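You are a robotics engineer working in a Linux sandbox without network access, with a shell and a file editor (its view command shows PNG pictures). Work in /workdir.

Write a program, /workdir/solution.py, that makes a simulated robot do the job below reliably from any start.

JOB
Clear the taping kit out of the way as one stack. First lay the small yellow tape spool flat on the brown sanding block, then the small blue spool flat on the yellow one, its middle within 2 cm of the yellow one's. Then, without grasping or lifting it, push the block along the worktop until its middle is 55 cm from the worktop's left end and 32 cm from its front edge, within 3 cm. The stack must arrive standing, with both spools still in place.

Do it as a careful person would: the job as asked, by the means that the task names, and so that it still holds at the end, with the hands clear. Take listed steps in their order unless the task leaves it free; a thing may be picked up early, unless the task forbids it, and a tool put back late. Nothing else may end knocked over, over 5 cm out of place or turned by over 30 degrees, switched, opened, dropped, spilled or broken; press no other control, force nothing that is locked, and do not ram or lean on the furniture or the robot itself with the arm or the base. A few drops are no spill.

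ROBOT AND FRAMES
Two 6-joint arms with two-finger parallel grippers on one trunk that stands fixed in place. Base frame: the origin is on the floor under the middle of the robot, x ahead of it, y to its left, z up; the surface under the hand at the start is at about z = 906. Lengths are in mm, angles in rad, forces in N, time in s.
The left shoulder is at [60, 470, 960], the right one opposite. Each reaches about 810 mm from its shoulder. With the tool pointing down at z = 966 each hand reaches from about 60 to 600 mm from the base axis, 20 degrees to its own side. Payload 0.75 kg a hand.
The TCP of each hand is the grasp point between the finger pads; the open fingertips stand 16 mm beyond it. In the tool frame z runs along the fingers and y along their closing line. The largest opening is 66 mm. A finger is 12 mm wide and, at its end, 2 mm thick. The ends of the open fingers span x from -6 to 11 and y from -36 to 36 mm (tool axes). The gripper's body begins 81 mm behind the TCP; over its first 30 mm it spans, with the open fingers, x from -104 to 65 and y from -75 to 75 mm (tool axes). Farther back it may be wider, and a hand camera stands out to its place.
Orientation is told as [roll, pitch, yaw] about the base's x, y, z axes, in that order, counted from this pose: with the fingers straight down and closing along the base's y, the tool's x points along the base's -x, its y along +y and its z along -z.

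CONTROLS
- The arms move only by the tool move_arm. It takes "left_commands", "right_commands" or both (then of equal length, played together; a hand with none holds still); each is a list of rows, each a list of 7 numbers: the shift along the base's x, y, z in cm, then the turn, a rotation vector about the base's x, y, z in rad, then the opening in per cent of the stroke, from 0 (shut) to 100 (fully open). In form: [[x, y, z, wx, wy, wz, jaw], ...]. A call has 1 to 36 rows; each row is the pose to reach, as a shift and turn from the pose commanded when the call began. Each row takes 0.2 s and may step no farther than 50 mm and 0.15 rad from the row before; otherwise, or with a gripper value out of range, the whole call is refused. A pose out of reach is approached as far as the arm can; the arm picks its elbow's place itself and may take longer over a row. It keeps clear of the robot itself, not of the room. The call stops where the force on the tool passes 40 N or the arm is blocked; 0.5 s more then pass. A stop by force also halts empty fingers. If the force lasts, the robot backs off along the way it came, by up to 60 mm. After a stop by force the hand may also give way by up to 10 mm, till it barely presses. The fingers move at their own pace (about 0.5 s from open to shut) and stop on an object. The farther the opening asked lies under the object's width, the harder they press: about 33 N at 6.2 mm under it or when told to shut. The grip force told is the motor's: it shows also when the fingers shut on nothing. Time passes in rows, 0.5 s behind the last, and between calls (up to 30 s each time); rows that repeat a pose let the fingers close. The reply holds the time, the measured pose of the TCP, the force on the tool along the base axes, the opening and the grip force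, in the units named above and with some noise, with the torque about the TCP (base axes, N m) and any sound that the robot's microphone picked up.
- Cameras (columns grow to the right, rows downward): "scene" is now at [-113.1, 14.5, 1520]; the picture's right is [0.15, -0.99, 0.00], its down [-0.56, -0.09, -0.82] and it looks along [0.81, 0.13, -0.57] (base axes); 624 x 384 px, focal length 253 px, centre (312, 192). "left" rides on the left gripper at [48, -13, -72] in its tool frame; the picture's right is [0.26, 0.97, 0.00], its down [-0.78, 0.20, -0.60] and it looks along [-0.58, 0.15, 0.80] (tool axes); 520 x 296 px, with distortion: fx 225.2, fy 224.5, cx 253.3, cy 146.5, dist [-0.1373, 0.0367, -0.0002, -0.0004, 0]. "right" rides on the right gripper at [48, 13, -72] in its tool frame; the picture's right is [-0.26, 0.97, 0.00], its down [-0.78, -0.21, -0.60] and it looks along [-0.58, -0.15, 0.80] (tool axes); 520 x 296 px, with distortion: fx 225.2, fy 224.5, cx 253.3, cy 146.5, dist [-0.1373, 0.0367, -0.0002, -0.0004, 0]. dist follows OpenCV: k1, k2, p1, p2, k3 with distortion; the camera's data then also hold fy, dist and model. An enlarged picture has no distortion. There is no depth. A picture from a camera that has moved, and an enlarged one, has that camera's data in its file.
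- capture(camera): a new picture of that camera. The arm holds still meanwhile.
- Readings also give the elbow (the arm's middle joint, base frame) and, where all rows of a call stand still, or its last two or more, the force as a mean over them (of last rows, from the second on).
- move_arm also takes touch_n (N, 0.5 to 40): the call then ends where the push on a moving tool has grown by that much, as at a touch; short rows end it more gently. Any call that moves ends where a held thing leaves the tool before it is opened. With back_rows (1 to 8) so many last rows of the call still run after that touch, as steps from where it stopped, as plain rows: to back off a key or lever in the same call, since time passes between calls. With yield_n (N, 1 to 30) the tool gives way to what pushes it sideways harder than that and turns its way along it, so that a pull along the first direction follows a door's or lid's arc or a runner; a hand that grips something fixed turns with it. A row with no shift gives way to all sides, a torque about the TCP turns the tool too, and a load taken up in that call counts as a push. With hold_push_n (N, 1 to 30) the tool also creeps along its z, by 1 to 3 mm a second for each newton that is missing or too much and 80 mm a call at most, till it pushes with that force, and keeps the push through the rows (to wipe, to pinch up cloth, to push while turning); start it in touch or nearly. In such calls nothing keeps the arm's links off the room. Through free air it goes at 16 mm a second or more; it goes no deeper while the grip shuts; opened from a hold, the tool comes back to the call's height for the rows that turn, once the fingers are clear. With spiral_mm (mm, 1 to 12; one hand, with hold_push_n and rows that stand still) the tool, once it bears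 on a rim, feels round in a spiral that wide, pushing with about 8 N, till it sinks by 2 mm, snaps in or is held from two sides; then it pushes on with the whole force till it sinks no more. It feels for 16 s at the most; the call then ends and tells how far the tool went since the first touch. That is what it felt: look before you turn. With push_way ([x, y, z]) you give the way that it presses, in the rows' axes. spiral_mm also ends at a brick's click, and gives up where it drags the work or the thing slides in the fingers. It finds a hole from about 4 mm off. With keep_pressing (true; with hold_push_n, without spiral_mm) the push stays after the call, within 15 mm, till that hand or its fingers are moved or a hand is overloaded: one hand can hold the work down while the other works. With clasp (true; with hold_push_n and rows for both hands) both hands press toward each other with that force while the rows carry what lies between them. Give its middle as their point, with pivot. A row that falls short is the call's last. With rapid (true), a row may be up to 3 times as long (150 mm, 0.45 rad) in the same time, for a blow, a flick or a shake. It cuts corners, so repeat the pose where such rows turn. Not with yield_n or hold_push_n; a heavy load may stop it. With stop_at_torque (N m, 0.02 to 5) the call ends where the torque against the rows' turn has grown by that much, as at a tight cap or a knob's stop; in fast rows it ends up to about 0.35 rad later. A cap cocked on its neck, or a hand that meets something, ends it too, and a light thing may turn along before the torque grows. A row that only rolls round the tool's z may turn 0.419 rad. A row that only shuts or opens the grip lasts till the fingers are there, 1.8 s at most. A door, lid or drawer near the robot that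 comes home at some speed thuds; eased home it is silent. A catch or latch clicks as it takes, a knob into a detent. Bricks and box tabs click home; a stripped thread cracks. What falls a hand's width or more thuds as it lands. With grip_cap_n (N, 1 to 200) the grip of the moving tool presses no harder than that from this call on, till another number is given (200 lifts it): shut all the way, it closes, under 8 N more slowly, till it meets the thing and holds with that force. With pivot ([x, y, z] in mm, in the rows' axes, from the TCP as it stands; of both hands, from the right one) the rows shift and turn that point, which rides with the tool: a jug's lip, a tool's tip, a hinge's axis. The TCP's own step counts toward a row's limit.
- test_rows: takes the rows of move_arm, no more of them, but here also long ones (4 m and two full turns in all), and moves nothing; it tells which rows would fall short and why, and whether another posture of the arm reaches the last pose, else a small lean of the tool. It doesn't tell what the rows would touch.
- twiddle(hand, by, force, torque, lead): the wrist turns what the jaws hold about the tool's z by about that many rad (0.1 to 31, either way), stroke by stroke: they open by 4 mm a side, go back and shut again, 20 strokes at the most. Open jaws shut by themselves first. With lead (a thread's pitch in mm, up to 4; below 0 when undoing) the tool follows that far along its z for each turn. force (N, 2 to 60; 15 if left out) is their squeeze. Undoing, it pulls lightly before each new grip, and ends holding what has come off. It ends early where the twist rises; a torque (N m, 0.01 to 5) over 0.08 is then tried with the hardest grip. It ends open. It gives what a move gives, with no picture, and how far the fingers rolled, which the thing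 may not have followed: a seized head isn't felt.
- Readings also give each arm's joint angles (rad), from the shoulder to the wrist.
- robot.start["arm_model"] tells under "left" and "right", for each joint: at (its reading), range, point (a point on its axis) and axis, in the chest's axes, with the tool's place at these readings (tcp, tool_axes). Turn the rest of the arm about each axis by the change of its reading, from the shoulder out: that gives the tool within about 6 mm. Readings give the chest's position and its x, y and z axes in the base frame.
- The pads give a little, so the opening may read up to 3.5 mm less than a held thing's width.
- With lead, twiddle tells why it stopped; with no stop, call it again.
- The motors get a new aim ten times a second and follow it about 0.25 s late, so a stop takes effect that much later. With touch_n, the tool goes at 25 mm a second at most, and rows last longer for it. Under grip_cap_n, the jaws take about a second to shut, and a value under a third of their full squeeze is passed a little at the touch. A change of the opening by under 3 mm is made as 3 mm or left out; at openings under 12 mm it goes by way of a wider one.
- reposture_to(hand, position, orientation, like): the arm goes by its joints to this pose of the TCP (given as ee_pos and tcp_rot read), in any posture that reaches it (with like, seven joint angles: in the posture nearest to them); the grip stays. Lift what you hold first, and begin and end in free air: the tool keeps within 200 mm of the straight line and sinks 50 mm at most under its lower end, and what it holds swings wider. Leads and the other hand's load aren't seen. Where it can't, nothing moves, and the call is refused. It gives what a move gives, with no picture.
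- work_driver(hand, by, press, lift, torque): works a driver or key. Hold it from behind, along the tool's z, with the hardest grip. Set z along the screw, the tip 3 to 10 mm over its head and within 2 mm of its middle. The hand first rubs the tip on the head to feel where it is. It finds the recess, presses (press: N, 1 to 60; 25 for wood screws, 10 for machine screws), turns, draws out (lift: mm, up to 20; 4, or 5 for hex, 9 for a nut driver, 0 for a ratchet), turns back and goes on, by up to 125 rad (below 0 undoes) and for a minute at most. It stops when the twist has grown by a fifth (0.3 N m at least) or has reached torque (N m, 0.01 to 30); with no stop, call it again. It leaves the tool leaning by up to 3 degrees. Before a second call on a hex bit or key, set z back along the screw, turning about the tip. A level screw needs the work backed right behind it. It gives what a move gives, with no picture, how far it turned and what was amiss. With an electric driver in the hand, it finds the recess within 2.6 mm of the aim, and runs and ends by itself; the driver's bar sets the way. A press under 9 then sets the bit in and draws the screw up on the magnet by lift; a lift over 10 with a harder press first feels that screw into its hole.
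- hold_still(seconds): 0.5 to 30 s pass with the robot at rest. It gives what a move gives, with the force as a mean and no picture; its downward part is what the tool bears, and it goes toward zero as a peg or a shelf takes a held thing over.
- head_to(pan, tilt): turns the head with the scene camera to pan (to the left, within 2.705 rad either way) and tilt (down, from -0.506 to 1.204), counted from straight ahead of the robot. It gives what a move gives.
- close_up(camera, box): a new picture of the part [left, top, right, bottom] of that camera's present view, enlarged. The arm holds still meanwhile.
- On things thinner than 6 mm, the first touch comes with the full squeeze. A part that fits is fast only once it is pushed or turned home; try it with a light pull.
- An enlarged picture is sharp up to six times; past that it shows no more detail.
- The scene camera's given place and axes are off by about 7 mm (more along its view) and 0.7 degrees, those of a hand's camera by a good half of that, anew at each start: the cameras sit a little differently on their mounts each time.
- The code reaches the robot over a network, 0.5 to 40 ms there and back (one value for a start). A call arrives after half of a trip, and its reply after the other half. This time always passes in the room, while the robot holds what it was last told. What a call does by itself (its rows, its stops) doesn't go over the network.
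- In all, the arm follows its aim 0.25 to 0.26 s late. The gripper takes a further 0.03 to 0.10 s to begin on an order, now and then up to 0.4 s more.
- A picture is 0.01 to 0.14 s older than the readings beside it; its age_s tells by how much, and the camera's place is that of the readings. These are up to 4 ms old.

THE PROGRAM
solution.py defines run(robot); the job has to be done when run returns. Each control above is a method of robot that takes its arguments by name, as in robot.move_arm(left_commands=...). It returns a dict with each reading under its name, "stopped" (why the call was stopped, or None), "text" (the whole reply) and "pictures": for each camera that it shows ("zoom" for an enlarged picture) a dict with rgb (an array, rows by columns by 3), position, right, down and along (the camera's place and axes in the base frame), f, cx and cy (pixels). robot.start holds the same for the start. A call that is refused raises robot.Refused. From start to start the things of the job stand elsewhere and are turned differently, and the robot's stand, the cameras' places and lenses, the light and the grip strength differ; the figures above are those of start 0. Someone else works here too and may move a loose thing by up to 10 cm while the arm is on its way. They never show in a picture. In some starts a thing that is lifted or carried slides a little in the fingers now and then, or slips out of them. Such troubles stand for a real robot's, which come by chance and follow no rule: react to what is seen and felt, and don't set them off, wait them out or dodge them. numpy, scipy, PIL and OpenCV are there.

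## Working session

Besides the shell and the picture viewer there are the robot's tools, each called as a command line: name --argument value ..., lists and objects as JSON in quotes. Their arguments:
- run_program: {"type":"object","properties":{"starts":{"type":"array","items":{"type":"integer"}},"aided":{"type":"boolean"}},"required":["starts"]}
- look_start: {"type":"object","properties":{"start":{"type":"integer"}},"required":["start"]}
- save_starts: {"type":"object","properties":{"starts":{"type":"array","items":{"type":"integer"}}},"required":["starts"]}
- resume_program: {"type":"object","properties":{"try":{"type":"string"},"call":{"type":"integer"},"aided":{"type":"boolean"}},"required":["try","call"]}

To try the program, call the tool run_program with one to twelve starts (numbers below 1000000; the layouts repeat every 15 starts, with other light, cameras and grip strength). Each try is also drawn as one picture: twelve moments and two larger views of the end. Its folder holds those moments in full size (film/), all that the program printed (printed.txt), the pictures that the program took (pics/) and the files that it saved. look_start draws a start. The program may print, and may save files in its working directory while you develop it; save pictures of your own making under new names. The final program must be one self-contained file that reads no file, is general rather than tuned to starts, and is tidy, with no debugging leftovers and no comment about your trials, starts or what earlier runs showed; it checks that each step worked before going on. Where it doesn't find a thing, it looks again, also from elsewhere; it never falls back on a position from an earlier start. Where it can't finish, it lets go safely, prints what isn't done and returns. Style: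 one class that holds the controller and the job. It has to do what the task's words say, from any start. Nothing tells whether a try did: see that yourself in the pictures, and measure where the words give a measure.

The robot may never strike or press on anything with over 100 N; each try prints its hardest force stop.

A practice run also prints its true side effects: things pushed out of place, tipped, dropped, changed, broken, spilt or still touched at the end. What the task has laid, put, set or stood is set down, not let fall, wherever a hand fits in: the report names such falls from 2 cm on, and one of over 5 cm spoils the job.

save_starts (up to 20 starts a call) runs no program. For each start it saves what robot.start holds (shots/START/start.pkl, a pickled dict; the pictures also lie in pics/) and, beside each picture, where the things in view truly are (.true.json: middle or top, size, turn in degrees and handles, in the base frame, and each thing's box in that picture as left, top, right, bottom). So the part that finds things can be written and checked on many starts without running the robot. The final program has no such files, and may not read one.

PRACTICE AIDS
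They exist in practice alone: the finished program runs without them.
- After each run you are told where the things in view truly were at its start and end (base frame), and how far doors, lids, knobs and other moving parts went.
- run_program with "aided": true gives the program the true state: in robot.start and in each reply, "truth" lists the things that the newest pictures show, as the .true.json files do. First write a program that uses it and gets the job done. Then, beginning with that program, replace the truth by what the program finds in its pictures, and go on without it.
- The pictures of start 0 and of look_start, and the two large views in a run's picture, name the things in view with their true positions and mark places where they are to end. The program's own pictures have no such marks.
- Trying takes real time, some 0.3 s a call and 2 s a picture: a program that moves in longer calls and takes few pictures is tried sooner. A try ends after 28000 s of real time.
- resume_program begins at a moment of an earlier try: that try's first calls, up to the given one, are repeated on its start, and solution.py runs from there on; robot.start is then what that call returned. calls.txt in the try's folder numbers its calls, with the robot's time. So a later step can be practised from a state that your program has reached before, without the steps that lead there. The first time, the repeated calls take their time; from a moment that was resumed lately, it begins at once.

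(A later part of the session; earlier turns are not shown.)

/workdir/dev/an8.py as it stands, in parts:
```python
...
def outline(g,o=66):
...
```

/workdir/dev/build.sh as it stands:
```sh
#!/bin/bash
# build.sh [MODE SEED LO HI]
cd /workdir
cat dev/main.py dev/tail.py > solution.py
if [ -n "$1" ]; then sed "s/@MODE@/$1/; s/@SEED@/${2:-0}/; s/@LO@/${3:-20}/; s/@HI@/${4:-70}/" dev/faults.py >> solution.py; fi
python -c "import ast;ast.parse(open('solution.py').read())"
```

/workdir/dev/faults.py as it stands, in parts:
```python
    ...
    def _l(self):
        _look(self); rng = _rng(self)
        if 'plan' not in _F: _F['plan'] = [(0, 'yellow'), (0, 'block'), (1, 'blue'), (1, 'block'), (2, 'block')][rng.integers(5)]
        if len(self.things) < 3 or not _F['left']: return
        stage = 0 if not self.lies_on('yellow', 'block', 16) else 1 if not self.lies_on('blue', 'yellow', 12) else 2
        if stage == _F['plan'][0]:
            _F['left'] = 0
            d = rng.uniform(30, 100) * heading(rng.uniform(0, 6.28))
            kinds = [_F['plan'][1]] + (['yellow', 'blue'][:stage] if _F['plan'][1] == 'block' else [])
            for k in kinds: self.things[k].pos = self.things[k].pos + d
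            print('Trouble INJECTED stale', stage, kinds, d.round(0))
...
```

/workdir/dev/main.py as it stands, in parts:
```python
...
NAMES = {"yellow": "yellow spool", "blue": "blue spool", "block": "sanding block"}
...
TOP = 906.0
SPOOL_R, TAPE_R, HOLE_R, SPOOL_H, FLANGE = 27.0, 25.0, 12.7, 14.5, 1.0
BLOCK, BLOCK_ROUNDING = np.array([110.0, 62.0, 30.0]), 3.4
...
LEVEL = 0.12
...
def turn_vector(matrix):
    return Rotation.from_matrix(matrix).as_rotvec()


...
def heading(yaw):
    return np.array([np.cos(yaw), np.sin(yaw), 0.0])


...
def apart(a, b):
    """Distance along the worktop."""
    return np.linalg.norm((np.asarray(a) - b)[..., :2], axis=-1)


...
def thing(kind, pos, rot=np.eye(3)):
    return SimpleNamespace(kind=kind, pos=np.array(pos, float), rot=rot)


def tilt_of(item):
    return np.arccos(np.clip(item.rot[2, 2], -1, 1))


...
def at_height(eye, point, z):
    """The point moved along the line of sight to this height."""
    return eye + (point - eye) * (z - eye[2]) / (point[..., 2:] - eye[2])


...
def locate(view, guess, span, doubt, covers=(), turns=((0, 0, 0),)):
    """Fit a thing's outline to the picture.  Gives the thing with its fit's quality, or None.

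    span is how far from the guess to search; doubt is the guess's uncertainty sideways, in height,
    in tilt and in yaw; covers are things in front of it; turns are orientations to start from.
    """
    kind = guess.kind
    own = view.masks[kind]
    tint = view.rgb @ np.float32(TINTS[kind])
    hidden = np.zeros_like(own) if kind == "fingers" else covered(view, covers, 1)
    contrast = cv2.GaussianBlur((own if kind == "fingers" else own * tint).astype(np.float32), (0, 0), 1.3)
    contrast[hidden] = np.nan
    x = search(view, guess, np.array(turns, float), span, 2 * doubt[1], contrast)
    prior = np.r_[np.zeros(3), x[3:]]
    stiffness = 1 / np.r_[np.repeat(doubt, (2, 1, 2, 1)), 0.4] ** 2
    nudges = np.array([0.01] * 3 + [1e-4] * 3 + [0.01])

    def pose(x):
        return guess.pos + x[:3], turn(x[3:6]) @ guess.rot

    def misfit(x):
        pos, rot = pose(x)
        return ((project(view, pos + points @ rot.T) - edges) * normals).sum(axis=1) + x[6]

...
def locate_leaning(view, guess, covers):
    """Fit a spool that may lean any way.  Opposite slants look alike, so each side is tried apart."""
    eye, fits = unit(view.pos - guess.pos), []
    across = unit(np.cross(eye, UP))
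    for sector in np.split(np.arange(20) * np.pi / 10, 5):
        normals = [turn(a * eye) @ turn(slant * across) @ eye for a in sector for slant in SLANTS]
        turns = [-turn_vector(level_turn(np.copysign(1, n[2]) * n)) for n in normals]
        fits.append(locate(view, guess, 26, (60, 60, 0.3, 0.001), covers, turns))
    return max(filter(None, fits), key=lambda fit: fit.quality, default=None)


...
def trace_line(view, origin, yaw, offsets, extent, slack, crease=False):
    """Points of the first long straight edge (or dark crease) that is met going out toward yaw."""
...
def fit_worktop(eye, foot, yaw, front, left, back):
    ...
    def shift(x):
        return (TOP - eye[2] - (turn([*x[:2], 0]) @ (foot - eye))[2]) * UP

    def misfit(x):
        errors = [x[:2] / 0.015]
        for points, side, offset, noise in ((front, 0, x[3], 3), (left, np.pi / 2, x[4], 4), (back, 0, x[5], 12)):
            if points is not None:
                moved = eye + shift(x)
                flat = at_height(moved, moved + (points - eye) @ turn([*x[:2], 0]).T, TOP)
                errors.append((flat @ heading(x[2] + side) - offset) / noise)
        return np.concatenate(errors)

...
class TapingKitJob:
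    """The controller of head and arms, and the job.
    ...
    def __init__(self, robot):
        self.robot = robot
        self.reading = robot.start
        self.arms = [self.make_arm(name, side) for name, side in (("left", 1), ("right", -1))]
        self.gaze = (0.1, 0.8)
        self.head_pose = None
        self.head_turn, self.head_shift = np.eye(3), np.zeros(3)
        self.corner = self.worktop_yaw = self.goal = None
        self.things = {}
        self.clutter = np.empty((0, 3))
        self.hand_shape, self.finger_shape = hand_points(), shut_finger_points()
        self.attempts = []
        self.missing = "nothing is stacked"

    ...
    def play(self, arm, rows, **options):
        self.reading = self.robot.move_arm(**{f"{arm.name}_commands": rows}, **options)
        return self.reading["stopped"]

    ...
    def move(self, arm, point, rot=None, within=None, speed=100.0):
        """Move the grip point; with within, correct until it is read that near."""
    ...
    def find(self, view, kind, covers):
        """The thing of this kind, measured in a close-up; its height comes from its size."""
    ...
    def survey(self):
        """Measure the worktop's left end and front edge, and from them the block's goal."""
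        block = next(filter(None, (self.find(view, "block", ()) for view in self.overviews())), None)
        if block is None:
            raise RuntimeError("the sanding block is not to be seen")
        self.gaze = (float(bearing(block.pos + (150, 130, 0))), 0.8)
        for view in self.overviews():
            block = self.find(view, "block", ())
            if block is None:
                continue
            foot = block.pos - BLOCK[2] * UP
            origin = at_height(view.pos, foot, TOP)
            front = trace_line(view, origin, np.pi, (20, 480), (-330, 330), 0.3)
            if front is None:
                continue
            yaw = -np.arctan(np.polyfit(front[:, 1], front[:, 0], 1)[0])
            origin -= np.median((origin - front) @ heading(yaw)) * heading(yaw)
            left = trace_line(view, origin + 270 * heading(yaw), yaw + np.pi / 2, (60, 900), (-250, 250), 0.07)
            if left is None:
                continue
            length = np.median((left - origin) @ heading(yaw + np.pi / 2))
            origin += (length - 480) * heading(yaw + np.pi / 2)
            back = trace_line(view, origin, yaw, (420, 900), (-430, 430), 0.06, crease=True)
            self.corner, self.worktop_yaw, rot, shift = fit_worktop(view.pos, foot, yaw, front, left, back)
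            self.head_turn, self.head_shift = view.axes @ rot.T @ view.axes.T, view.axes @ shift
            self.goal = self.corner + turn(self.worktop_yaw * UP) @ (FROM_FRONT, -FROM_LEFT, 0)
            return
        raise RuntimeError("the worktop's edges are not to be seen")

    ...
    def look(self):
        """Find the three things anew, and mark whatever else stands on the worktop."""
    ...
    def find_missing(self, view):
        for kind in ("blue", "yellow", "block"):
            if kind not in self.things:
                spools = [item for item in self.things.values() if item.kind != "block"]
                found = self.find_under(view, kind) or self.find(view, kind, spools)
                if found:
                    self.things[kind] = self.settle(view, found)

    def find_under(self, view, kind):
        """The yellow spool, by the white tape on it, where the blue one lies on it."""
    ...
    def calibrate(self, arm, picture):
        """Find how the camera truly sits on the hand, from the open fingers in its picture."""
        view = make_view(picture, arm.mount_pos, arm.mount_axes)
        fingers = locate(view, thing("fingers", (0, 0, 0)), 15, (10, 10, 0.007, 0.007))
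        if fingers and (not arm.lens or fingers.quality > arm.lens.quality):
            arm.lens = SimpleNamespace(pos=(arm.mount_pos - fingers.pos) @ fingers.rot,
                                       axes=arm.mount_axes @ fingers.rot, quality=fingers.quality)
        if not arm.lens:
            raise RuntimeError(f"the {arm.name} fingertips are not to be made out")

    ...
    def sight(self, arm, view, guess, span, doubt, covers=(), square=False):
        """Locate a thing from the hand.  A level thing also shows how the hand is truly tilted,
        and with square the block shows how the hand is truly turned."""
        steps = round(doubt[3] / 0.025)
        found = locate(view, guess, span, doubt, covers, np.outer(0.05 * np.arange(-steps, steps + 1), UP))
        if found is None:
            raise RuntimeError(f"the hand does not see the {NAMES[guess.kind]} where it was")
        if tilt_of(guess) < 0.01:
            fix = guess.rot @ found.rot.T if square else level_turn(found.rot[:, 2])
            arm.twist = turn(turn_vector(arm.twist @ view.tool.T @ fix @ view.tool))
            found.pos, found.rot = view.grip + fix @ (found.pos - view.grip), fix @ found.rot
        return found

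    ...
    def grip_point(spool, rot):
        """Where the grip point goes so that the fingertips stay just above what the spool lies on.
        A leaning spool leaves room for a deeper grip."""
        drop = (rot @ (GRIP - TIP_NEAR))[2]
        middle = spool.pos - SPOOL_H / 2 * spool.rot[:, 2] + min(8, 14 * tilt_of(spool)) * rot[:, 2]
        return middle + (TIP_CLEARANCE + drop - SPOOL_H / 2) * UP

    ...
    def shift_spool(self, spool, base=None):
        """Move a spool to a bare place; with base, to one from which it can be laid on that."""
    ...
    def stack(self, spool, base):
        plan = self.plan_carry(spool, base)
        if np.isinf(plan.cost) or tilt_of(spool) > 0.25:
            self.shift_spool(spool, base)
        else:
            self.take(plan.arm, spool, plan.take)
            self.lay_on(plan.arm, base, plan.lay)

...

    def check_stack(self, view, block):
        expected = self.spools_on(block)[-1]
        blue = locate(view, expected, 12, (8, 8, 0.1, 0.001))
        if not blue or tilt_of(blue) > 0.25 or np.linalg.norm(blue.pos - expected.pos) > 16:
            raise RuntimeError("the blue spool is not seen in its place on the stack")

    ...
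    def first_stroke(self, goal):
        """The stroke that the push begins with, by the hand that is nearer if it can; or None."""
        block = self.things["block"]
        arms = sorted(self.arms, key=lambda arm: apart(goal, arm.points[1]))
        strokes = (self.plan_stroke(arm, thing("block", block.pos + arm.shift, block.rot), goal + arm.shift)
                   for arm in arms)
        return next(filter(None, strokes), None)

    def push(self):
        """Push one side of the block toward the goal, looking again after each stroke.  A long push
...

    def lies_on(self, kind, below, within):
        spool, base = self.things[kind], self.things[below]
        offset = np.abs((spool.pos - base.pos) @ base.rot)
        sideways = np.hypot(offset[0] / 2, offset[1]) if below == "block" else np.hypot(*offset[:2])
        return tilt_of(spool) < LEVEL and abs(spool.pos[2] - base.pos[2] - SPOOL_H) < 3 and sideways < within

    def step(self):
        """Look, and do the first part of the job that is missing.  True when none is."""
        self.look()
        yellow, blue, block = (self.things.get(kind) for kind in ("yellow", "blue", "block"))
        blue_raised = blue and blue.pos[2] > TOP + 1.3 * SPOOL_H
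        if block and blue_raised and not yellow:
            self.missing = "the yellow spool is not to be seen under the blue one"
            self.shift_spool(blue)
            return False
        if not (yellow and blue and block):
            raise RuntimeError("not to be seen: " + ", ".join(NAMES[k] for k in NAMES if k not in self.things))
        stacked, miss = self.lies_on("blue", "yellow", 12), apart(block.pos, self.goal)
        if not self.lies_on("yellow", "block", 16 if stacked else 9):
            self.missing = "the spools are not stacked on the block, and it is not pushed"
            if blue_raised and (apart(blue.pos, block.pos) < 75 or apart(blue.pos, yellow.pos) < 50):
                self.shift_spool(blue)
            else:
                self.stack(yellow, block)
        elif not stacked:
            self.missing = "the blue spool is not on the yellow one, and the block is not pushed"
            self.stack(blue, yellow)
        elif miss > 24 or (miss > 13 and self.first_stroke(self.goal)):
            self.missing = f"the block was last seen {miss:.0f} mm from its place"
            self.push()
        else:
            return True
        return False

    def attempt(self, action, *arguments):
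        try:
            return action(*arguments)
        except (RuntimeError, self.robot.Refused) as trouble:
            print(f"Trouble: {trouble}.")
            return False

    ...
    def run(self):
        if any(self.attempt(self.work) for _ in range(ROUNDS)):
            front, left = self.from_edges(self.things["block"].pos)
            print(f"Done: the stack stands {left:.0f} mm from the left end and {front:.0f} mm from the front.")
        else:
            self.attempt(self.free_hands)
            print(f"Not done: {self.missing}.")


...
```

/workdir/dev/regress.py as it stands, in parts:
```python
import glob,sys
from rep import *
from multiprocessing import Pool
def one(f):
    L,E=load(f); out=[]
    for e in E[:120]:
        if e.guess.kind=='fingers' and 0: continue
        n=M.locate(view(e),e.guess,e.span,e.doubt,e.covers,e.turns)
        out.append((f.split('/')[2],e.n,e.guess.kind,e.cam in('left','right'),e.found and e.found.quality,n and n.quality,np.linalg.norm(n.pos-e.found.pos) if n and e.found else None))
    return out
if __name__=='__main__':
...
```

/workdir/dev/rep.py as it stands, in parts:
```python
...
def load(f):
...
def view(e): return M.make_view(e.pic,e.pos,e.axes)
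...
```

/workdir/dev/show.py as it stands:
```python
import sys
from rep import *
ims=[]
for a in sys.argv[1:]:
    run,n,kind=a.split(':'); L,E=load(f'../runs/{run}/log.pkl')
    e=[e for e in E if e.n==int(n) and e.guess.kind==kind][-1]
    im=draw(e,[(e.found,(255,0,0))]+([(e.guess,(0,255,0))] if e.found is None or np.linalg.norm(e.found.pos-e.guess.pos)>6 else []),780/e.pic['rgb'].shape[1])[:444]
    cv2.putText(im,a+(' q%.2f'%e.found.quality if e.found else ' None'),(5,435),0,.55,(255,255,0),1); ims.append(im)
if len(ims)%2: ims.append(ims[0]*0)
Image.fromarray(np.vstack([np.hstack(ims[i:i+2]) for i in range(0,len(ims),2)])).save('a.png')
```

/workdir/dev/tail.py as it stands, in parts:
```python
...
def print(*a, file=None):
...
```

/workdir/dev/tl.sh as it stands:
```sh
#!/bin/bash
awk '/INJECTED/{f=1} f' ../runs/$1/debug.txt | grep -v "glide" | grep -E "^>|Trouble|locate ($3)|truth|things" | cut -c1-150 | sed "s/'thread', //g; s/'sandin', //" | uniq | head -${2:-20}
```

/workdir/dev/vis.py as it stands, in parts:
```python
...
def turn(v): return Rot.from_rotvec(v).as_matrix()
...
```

```bash
cd /workdir/dev; grep -v glide ../runs/028_start75/debug.txt | grep -E "^>|truth|locate blue|things" | cut -c1-170 | sed "s/'thread', //g; s/'sandin', //" | head -40
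```

```text
      truth 1 [([449.0, 151.0, 943.0], 0, ''), ([450.0, 150.0, 921.0], 0, -90.0), ([504.0, 221.0, 933.0], 90, '')]
> survey call 2 t 117.9
> look call 8 t 120.7
   locate blue pic10 span 36: None
   locate blue pic10 span 26: None
   locate blue pic10 span 26: None
   locate blue pic10 span 26: [517.7 227.5 932.5] d [ 5.8 10.2  1.5] tilt [36.8 43.9] yaw 140.1 q 0.86
   locate blue pic10 span 26: [517.6 227.6 932.5] d [ 5.7 10.2  1.5] tilt [36.7 44. ] yaw 140.3 q 0.86
   locate blue pic10 span 26: None
   things {'blue': [517.7, 227.5, 932.5], 'yellow': [457.3, 152.2, 950.5], 'block': [456.9, 151.0, 936.0]} to go [149.3   5.4]
> shift_spool call 12 t 120.7 blue yellow
> take call 12 t 120.7 left blue yaw 49 pitch 0.52
   locate blue pic14 span 42: [498.5 225.  925.5] d [-19.2  -2.5  -7.1] tilt [36.8 43.8] yaw 138.0 q 0.72
   locate blue pic16 span 14: [501.3 230.7 924.2] d [ 2.8  5.7 -1.2] tilt [36.7 43.8] yaw 138.0 q 0.72
   locate blue pic18 span 14: [501.7 230.7 924.6] d [ 0.4 -0.   0.4] tilt [36.7 43.8] yaw 138.0 q 0.69
   locate blue pic20 span 8: [503.5 232.4 925.3] d [1.7 1.8 0.7] tilt [36.7 43.8] yaw 137.8 q 0.66
   locate blue pic22 span 8: [503.7 232.3 925.4] d [ 0.2 -0.1  0.1] tilt [36.7 43.8] yaw 138.0 q 0.61
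   locate blue pic24 span 6: [505.2 232.9 926.7] d [1.6 0.6 1.2] tilt [36.7 43.8] yaw 138.0 q 0.60
      truth 25 [([449.0, 151.0, 943.0], 0, ''), ([450.0, 150.0, 921.0], 0, -90.0), ([503.0, 222.0, 933.0], 90, '')]
      truth 26 [([449.0, 151.0, 943.0], 0, ''), ([450.0, 150.0, 921.0], 0, -90.0), ([503.0, 222.0, 955.0], 90, '')]
   locate blue pic27 span 8: [503.9 233.2 948. ] d [-0.2 -0.7  2.4] tilt [36.2 44.1] yaw 137.2 q 0.67
> lay_down call 27 t 147.6 left worktop yaw -23 pitch 0.52
      truth 28 [([449.0, 151.0, 943.0], 0, ''), ([450.0, 150.0, 921.0], 0, -90.0), ([505.0, 224.0, 977.0], 90, '')]
   locate blue pic29 span 8: [506.7 235.8 969.6] d [ 0.   0.2 -0.2] tilt [36.1 44.1] yaw 136.6 q 0.74
      truth 30 [([449.0, 151.0, 943.0], 0, ''), ([450.0, 150.0, 921.0], 0, -90.0), ([527.0, 271.0, 970.0], 95, '')]
   locate blue pic31 span 8: [533.4 274.  969.5] d [-0.1  0.2  0.2] tilt [ 53.2 -20.4] yaw 64.2 q 0.76
      truth 32 [([449.0, 151.0, 943.0], 0, ''), ([450.0, 150.0, 921.0], 0, -90.0), ([530.0, 275.0, 940.0], 124, '')]
      truth 33 [([449.0, 151.0, 943.0], 0, ''), ([450.0, 150.0, 921.0], 0, -90.0), ([534.0, 272.0, 928.0], 144, '')]
> let_go call 33 t 158.2 left
> look call 37 t 167.3
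   locate blue pic39 span 36: [544.8 272.6 920.1] d [ 15.3   5.5 -10.9] tilt [ 0.5 -0.2] yaw 8.7 q 1.00
   things {'blue': [544.3, 272.4, 920.5], 'yellow': [457.3, 152.2, 950.5], 'block': [456.9, 151.0, 936.0]} to go [149.3   5.4]
> take call 41 t 167.3 left blue yaw 4 pitch 0.15
   locate blue pic43 span 42: [528.6 267.8 919.3] d [ -3.2 -10.    4.7] tilt [3.8 4.2] yaw 8.6 q 0.96
   locate blue pic45 span 14: [534.1 273.  921.2] d [-0.5 -1.4  1.3] tilt [-0.4  0.1] yaw 8.7 q 0.96
   locate blue pic47 span 8: [533.4 273.2 921.1] d [-0.5  0.1 -0. ] tilt [-0.5 -0.1] yaw 8.7 q 0.96
   locate blue pic49 span 6: [533.  273.1 921.4] d [-0.2 -0.1  0.4] tilt [-0.4 -0.1] yaw 8.7 q 0.98
      truth 50 [([449.0, 151.0, 943.0], 0, ''), ([450.0, 150.0, 921.0], 0, -90.0), ([534.0, 271.0, 913.0], 180, '')]
      truth 51 [([449.0, 151.0, 943.0], 0, ''), ([450.0, 150.0, 921.0], 0, -90.0), ([533.0, 272.0, 933.0], 179, '')]
   locate blue pic52 span 8: [531.9 273.1 940.4] d [-0.4  0.1  1.8] tilt [ 0.6 -0.2] yaw 8.7 q 0.98
```

```bash
cd /workdir/dev; python show.py 028_start75:10:blue 028_start75:14:blue 028_start75:20:blue 028_start75:24:blue 2>&1 | tail -2; cp ../runs/028_start75/log.pkl rim.pkl
```

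```text
(no output)
```

View /workdir/dev/a.png

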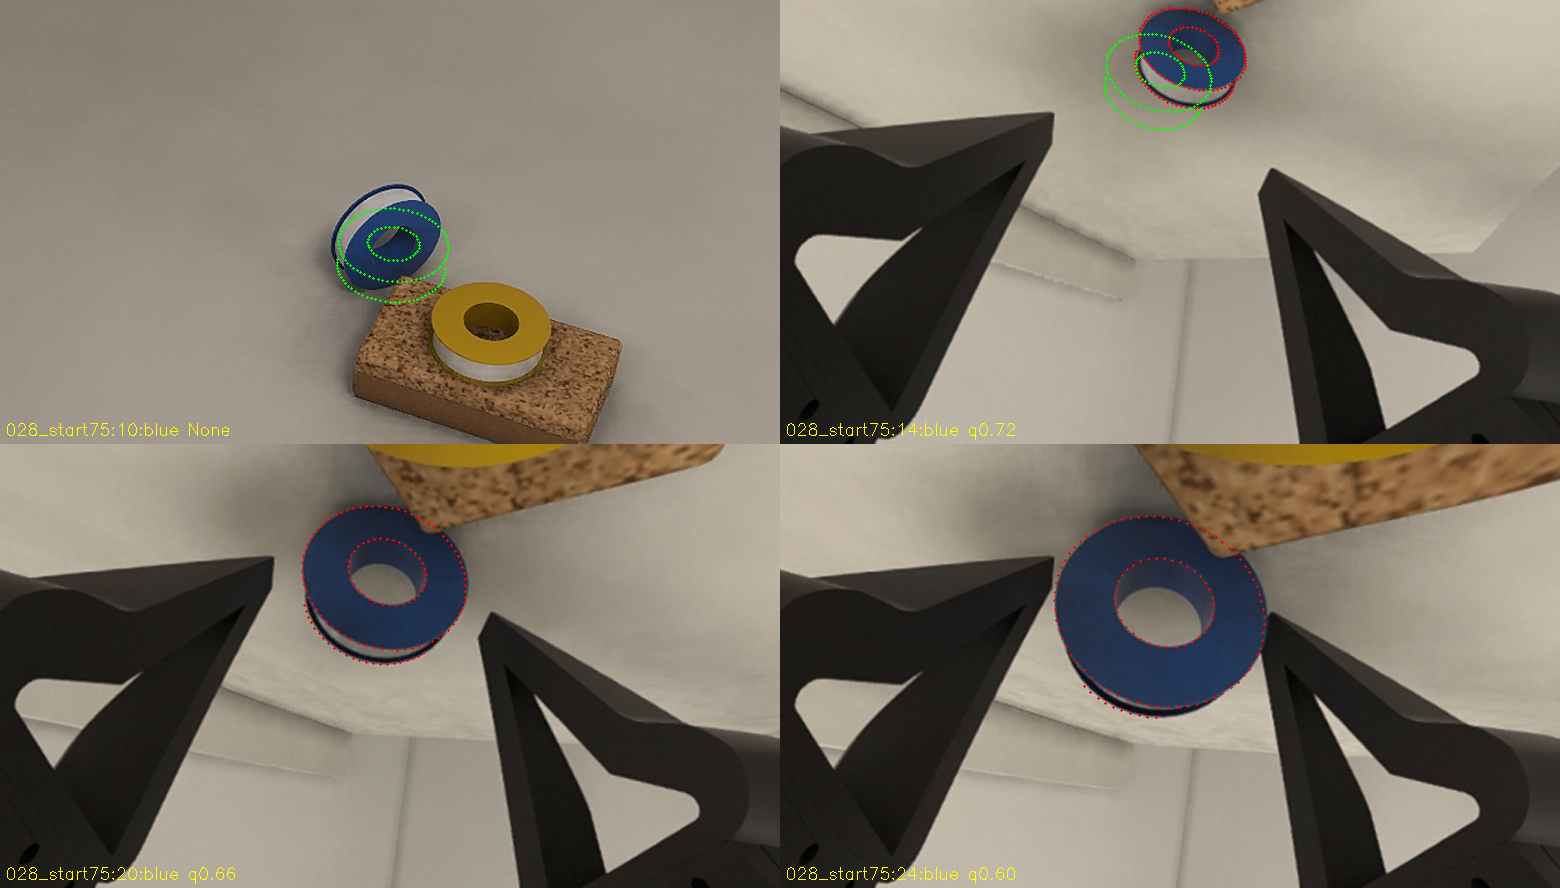

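```bash
cd /workdir/dev; python - <<'E'
import re
s=open('main.py').read()
def rep(a,b,n=1):
    global s
    assert s.count(a)==n,(a,s.count(a))
    s=s.replace(a,b)
print(s.count(', 0.001)'))
s=s.replace(', 0.001)',')')
rep('''    stiffness = 1 / np.r_[np.repeat(doubt, (2, 1, 2, 1)), 0.4] ** 2
''','''    stiffness = 1 / np.r_[np.repeat(doubt[:3], (2, 1, 2)), doubt[-1], 0.4] ** 2
''')
rep('''    span is how far from the guess to search; doubt is the guess's uncertainty sideways, in height,
    in tilt and in yaw; covers are things in front of it; turns are orientations to start from.
''','''    span is how far from the guess to search; doubt is the guess's uncertainty sideways, in height,
    in tilt and, if that differs, in yaw; covers are things in front of it; turns are orientations
    to start from.
''')
rep('''        steps = round(doubt[3] / 0.025)
''','''        steps = round(doubt[-1] / 0.025) if guess.kind == "block" else 0
''')
rep('(10, 10, 0.007, 0.007)','(10, 10, 0.007)')
open('main.py','w').write(s)
E
diff main.py main_022.py | grep -E "^<.*(0\.1\)|0\.3\)|0\.025\)|0\.005\))" | cut -c1-150
python - <<'E'
from rep import *
L,E=load('rim.pkl'); last=None
for e in E:
    if e.guess.kind=='blue' and e.cam=='left' and e.n<32:
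        g=e.guess
        if last is not None and e.n<26: g=M.thing('blue',g.pos,last.rot)
        f=last=M.locate(view(e),g,e.span,e.doubt[:3],[],e.turns); print(e.n,round(e.found.quality,2),f and (f.pos,f.rot[:,2]*100,round(f.quality,2)))
E
sed -i 's/e.span,e.doubt,e.covers/e.span,e.doubt[:3] if e.doubt[-1]==0.001 else e.doubt,e.covers/' regress.py; ls ../runs/*/log.pkl | wc -l; time python regress.py 021 026 2>&1 | tail -25
```

```text
8
<         fits.append(locate(view, guess, 26, (60, 60, 0.3), covers, turns))
<                 found = locate(zoom, guess, 36, (60, 60, 0.1), covers)
<         found = locate(self.close_up(view, guess.pos), guess, 17, (10, 3, 0.005), [blue])
<         steps = round(doubt[-1] / 0.025) if guess.kind == "block" else 0
<         spool = (locate(view, guess, 8, (10, 10, 0.1))
<                  or locate(view, guess, 18, (15, 15, 0.3), turns=leans) or guess)
<         seen = self.sight(arm, self.hand_view(arm), seen, 42, (42, 42, 0.1))
<                 seen = self.sight(arm, self.hand_view(arm), seen, span, (span, span, 0.025))
<         blue = locate(view, expected, 12, (8, 8, 0.1))
14 0.72 (array([499.3, 227.8, 921.7]), array([60.3, 79.4, -7.7]), np.float64(0.85))
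16 0.72 (array([500.7, 231.3, 923.4]), array([59.4, 80.1, -7.6]), np.float64(0.81))
18 0.69 (array([501.2, 231.3, 923.8]), array([59. , 80.3, -7.7]), np.float64(0.88))
20 0.66 (array([502.6, 232.7, 925.1]), array([58.7, 80.6, -7.9]), np.float64(0.81))
22 0.61 (array([502.7, 232.6, 925.1]), array([58.9, 80.4, -8.4]), np.float64(0.8))
24 0.6 (array([504.4, 233.4, 926.2]), array([58.5, 80.6, -8.4]), np.float64(0.8))
27 0.67 (array([503.4, 233.7, 948.2]), array([58.8, 80.5, -8.2]), np.float64(0.97))
29 0.74 (array([506.3, 236.2, 969.7]), array([59. , 80.3, -8.7]), np.float64(1.0))
31 0.76 (array([533.9, 274.4, 969.4]), array([ 94.5, -31.2,  -9.8]), np.float64(0.94))
96
('021_start101', 28, 'yellow', True, np.float64(0.671875), np.float64(0.7149321266968326), np.float64(0.0002966619338775929))
('021_start101', 30, 'yellow', True, np.float64(0.6893939393939394), np.float64(0.7248908296943232), np.float64(0.00497344710793196))
('021_start110', 28, 'yellow', True, np.float64(0.743801652892562), np.float64(0.7115384615384616), np.float64(0.00024462759423495733))
('026_start86', 28, 'yellow', True, np.float64(0.6976744186046512), np.float64(0.6976744186046512), np.float64(0.0008718173174937481))
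('026_start86', 30, 'yellow', True, np.float64(0.7441860465116279), np.float64(0.7441860465116279), np.float64(0.00027832861012409783))
('026_start86', 32, 'yellow', True, np.float64(0.7069767441860465), np.float64(0.7069767441860465), np.float64(0.0003572677291064098))
yellow 0 40 0.99 0.99 1.00 0.99 0.99 1.00 0.00 0.00 0.00
yellow 1 176 0.67 0.77 0.97 0.70 0.77 0.97 0.00 0.00 0.04
blue 0 91 0.93 0.99 1.00 0.97 0.99 1.00 0.00 0.00 0.04
blue 1 155 0.85 0.94 0.98 0.91 0.94 0.98 0.00 0.00 0.01
block 0 123 0.96 1.00 1.00 0.96 1.00 1.00 0.00 0.00 0.00
block 1 185 0.80 0.91 1.00 0.80 0.91 1.00 0.00 0.00 0.00
tape 0 51 1.00 1.00 1.00 1.00 1.00 1.00 0.00 0.00 0.00
fingers 1 24 0.95 0.97 1.00 0.95 0.97 1.00 0.00 0.00 0.00
real	1m3.466s
user	1m58.852s
sys	0m3.573s
```

```bash
cd /workdir/dev; cat > reach.py <<'E'
import pickle,numpy as np,main as M
from types import SimpleNamespace as NS
s=pickle.load(open('../shots/0/start.pkl','rb'))
J=M.TapingKitJob(NS(start=s)); J.worktop_yaw=0.0
print('rows x, columns y=-300..300: distance left after pushing as far as the arms reach')
for x in (350,400,450,500,550):
    row=[]
    for y in range(-300,301,50):
        goal=np.array([x+150,y,906.]); b=M.thing('block',(x,y,936),M.turn(np.pi/2*M.UP))
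        for i in range(14):
            J.things={'block':b,'yellow':M.thing('yellow',b.pos+14.5*M.UP),'blue':M.thing('blue',b.pos+29*M.UP)}
            st=J.first_stroke(goal)
            if not st: break
            b=st.after
        row.append(M.apart(b.pos,goal))
    print(x,np.round(row).astype(int))
E
python reach.py; grep -h "truly, at the start" -r ../runs/0*/printed.txt | head -1; python - <<'E'
import glob,json
S=set()
for f in glob.glob('/workdir/shots/*/pics/*scene*.true.json')+glob.glob('/workdir/shots/*/*scene*.true.json'):
    t=json.load(open(f)); t=t if isinstance(t,list) else t.get('things',t)
    for x in t:
        if 'sanding' in x['name']: S.add(tuple(x['centre'][:2]))
print(sorted(S))
E
```

```text
rows x, columns y=-300..300: distance left after pushing as far as the arms reach
350 [0 0 0 0 0 0 0 0 0 0 0 0 0]
400 [0 0 0 0 0 0 0 0 0 0 0 0 0]
450 [ 0  0  0  0  0  0 74  0  0  0  0  0  0]
500 [  0   0   0   0   0  36 112  36   0   0   0   0   0]
550 [  0   0   0  36  74 112 150 112  74  36   0   0   0]
[(400.0, -200.0), (400.0, -100.0), (400.0, 100.0), (400.0, 150.0), (450.0, 100.0), (450.0, 150.0), (450.0, 200.0), (500.0, 150.0)]
```

```bash
cd /workdir/dev; awk 'length>110{print FILENAME":"NR": "length": "$0}' main.py; python -m pyflakes main.py 2>&1 | head; python - <<'E'
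import ast,re,collections
s=open('main.py').read(); t=ast.parse(s)
names=collections.Counter(re.findall(r'[A-Za-z_]\w*',s))
for n in ast.walk(t):
    if isinstance(n,ast.FunctionDef):
        if names[n.name]<2: print('unused def',n.name)
        used={x.id for x in ast.walk(n) if isinstance(x,ast.Name) and isinstance(x.ctx,ast.Load)}
        st={x.id for x in ast.walk(n) if isinstance(x,ast.Name) and isinstance(x.ctx,ast.Store)}|{a.arg for a in n.args.args}
        u=[x for x in st-used if not x.startswith('_') and x!='self']
        if u: print(n.name,'unused',u)
for n in t.body:
    if isinstance(n,ast.Assign):
        for x in ast.walk(n.targets[0]):
            if isinstance(x,ast.Name) and names[x.id]<2: print('unused const',x.id)
E
grep -n "def look(self)" -A48 main.py; grep -n "def look_from_hand" -A16 main.py
```

```text
main.py:303: 112:     outline = {"block": block_outline, "tape": tape_outline, "fingers": finger_outline}.get(kind, spool_outline)
main.py:450: 114:         for points, side, offset, noise in ((front, 0, x[3], 3), (left, np.pi / 2, x[4], 4), (back, 0, x[5], 12)):
main.py:531: 115:             stopped = self.play(arm, [[*((p - base) / 10).tolist(), *turn_vector(r @ base_rot.T).tolist(), arm.jaw]
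main.py:628: 111:             left = trace_line(view, origin + 270 * heading(yaw), yaw + np.pi / 2, (60, 900), (-250, 250), 0.07)
main.py:838: 114:                 self.move(arm, self.grip_point(seen, rot) - back * rot[:, 2], rot, within=0.6 * allowed, speed=50)
main.py:1106: 111:             raise RuntimeError("not to be seen: " + ", ".join(NAMES[k] for k in NAMES if k not in self.things))
main.py:1146: 111:             print(f"Done: the stack stands {left:.0f} mm from the left end and {front:.0f} mm from the front.")
python3.13: No module named pyflakes
unused def __init__
644:    def look(self):
645-        """Find the three things anew, and mark whatever else stands on the worktop."""
646-        self.things = things = {}
647-        views = []
648-        for view in self.overviews():
649-            views.append(view)
650-            self.find_missing(view)
651-            if len(things) == 3:
652-                break
653-        grid = np.array(list(itertools.product(range(150, 800, 8), range(-800, 800, 8), [TOP])))
654-        others = views[0].masks["coloured"] & ~covered(views[0], things.values(), 4)
655-        taken = (sample(others, project(views[0], grid)) > 0.5) & (self.from_edges(grid) > 0).all(axis=1)
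656-        self.clutter = grid[taken] + CLUTTER_H * UP
657-        for arm in self.arms:
658-            if len(things) < 3 and "block" in things:
659-                self.attempt(self.look_from_hand, arm)
660-                self.park()
661-
662-    def find_missing(self, view):
663-        for kind in ("blue", "yellow", "block"):
664-            if kind not in self.things:
665-                spools = [item for item in self.things.values() if item.kind != "block"]
666-                found = self.find_under(view, kind) or self.find(view, kind, spools)
667-                if found:
668-                    self.things[kind] = self.settle(view, found)
669-
670-    def find_under(self, view, kind):
671-        """The yellow spool, by the white tape on it, where the blue one lies on it."""
672-        blue = self.things.get("blue")
673-        if kind != "yellow" or not blue or blue.pos[2] < TOP + 1.5 * SPOOL_H or tilt_of(blue) > LEVEL:
674-            return None
675-        guess = thing("tape", blue.pos - SPOOL_H * UP)
676-        found = locate(self.close_up(view, guess.pos), guess, 17, (10, 3, 0.005), [blue])
677-        return found and thing(kind, at_height(view.pos, found.pos, guess.pos[2]))
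678-
679-    @staticmethod
680-    def settle(view, item):
681-        """Put a level thing exactly at the nearest height that it can rest at."""
682-        levels = TOP + np.array([BLOCK[2]] if item.kind == "block" else
683-                                [SPOOL_H, 2 * SPOOL_H, BLOCK[2] + SPOOL_H, BLOCK[2] + 2 * SPOOL_H])
684-        if tilt_of(item) > LEVEL:
685-            return item
686-        level = levels[np.abs(levels - item.pos[2]).argmin()]
687-        return thing(item.kind, at_height(view.pos, item.pos, level), level_turn(item.rot[:, 2]) @ item.rot)
688-
689-    # ------------------------------------------------------------ hand cameras
690-
691-    def calibrate(self, arm, picture):
692-        """Find how the camera truly sits on the hand, from the open fingers in its picture."""
733:    def look_from_hand(self, arm):
734-        """Look for what the head does not make out from this hand's side, measuring from the block."""
735-        block, others = self.things["block"], [t for t in self.things.values() if t.kind != "block"]
736-        way = unit((block.pos - arm.points[1]) * (1, 1, 0))
737-        back = max(170, apart(block.pos, arm.points[1]) - 480)
738-        self.move(arm, block.pos - back * way + 130 * UP, tool_rot(bearing(way), PITCHES[0]))
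739-        guess, *covers = (thing(t.kind, t.pos + arm.shift, t.rot) for t in (block, *others))
740-        seen = self.sight(arm, self.hand_view(arm), guess, 42, (42, 42, 0.08, 0.1), covers, square=True)
741-        arm.shift = seen.pos - block.pos
742-        view = self.hand_view(arm)
743-        view.pos = view.pos - arm.shift
744-        self.find_missing(view)
745-
746-    def holds(self, arm):
747-        return 25 < self.reading[f"{arm.name}_opening"] < 58
748-
749-    def check_load(self, arm):
```

```bash
cd /workdir/dev; python - <<'E'
s=open('main.py').read()
def rep(a,b,n=1):
    global s
    assert s.count(a)==n,(a,s.count(a))
    s=s.replace(a,b)
rep('''    outline = {"block": block_outline, "tape": tape_outline, "fingers": finger_outline}.get(kind, spool_outline)
    points, along, out, main = outline((view.pos - pos) @ rot)
''','''    outlines = {"block": block_outline, "tape": tape_outline, "fingers": finger_outline}
    points, along, out, main = outlines.get(kind, spool_outline)((view.pos - pos) @ rot)
''')
rep('''        errors = [x[:2] / 0.015]
        for points, side, offset, noise in ((front, 0, x[3], 3), (left, np.pi / 2, x[4], 4), (back, 0, x[5], 12)):
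            if points is not None:
                moved = eye + shift(x)
''','''        errors, moved = [x[:2] / 0.015], eye + shift(x)
        for points, side, offset, noise in zip((front, left, back), (0, np.pi / 2, 0), x[3:], (3, 4, 12)):
            if points is not None:
''')
rep('''            stopped = self.play(arm, [[*((p - base) / 10).tolist(), *turn_vector(r @ base_rot.T).tolist(), arm.jaw]
                                      for p, r in commands[first + 1:first + 37]])
''','''            rows = [np.r_[(p - base) / 10, turn_vector(r @ base_rot.T), arm.jaw].tolist()
                    for p, r in commands[first + 1:first + 37]]
            stopped = self.play(arm, rows)
''')
rep('''            origin -= np.median((origin - front) @ heading(yaw)) * heading(yaw)
            left = trace_line(view, origin + 270 * heading(yaw), yaw + np.pi / 2, (60, 900), (-250, 250), 0.07)
''','''            inland, along = heading(yaw), heading(yaw + np.pi / 2)
            origin -= np.median((origin - front) @ inland) * inland
            left = trace_line(view, origin + 270 * inland, yaw + np.pi / 2, (60, 900), (-250, 250), 0.07)
''')
rep('''            length = np.median((left - origin) @ heading(yaw + np.pi / 2))
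            origin += (length - 480) * heading(yaw + np.pi / 2)
''','''            origin += (np.median((left - origin) @ along) - 480) * along
''')
rep('''                self.move(arm, self.grip_point(seen, rot) - back * rot[:, 2], rot, within=0.6 * allowed, speed=50)
''','''                aim = self.grip_point(seen, rot) - back * rot[:, 2]
                self.move(arm, aim, rot, within=0.6 * allowed, speed=50)
''')
rep('''        if kind != "yellow" or not blue or blue.pos[2] < TOP + 1.5 * SPOOL_H or tilt_of(blue) > LEVEL:
            return None
''','''        if not blue or not np.isclose(blue.pos[2] - 2 * SPOOL_H, (TOP, TOP + BLOCK[2])).any():
            return None
''')
rep('''    def find_under(self, view, kind):''','''    def find_under_blue(self, view):''')
rep('''        return found and thing(kind, at_height(view.pos, found.pos, guess.pos[2]))
''','''        return found and thing("yellow", at_height(view.pos, found.pos, guess.pos[2]))
''')
rep('''                found = self.find_under(view, kind) or self.find(view, kind, spools)
''','''                found = (kind == "yellow" and self.find_under_blue(view)) or self.find(view, kind, spools)
''')
rep('''    def find_missing(self, view):
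''','''    def find_missing(self, view):
        """Add the things that this view shows, from the top of the stack down."""
''')
a=s.index('    def step(self):'); b=s.index('    def attempt(self')
s=s[:a]+'''    def need(self, kind):
        if kind not in self.things:
            raise RuntimeError(f"the {NAMES[kind]} is not to be seen")
        return self.things[kind]

    def step(self):
        """Look, and do the first part of the job that is missing.  True when none is."""
        self.look()
        block, yellow, blue = self.need("block"), self.things.get("yellow"), self.things.get("blue")
        stacked, miss = self.lies_on(blue, yellow, 12), apart(block.pos, self.goal)
        if not self.lies_on(yellow, block, 16 if stacked else 9):
            self.missing = "the spools were not stacked on the block, so the push is not finished"
            raised = blue and blue.pos[2] > TOP + 1.3 * SPOOL_H
            if raised and (not yellow or apart(blue.pos, block.pos) < 75 or apart(blue.pos, yellow.pos) < 50):
                self.shift_spool(blue)
            else:
                self.stack(self.need("yellow"), block)
        elif not stacked:
            self.missing = "the blue spool was not on the yellow one, so the push is not finished"
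            self.stack(self.need("blue"), yellow)
        elif miss > 24 or (miss > 13 and self.first_stroke(self.goal)):
            self.missing = f"the stack stood {miss:.0f} mm from its place"
            self.push()
        else:
            return True
        return False

'''+s[b:]
rep('''    def lies_on(self, kind, below, within):
        spool, base = self.things[kind], self.things[below]
        offset = np.abs((spool.pos - base.pos) @ base.rot)
        sideways = np.hypot(offset[0] / 2, offset[1]) if below == "block" else np.hypot(*offset[:2])
''','''    @staticmethod
    def lies_on(spool, base, within):
        """Whether the spool lies flat on base, that near its middle (twice that along the block)."""
        if not spool or not base:
            return False
        offset = (spool.pos - base.pos) @ base.rot
        sideways = np.hypot(offset[0] / (2 if base.kind == "block" else 1), offset[1])
''')
rep('''        self.missing = "nothing is stacked"''','''        self.missing = "nothing was stacked or pushed"''')
rep('''            print(f"Done: the stack stands {left:.0f} mm from the left end and {front:.0f} mm from the front.")''',
    '''            print(f"Done: the stack stands {left:.0f} mm from the left end, {front:.0f} mm from the front.")''')
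rep('''print(f"Not done: {self.missing}.")''','''print(f"Not done: at the last look {self.missing}.")''')
rep('''    def check_stack(self, view, block):
''','''    def check_stack(self, view, block):
        """The hand's view must show the blue spool where it stood on the block."""
''')
open('main.py','w').write(s)
E
sed -i "s/self.lies_on('yellow', 'block', 16)/self.lies_on(self.things['yellow'], self.things['block'], 16)/; s/self.lies_on('blue', 'yellow', 12)/self.lies_on(self.things['blue'], self.things['yellow'], 12)/" faults.py
awk 'length>110{print FILENAME":"NR": "length": "$0}' main.py; grep -n "lies_on" main.py faults.py | cut -c1-140; ./build.sh
```

```text
main.py:1094:    def lies_on(spool, base, within):
main.py:1111:        stacked, miss = self.lies_on(blue, yellow, 12), apart(block.pos, self.goal)
main.py:1112:        if not self.lies_on(yellow, block, 16 if stacked else 9):
faults.py:15:        stage = 0 if not self.lies_on(self.things['yellow'], self.things['block'], 16) else 1 if not self.lies_on(self.things['
```

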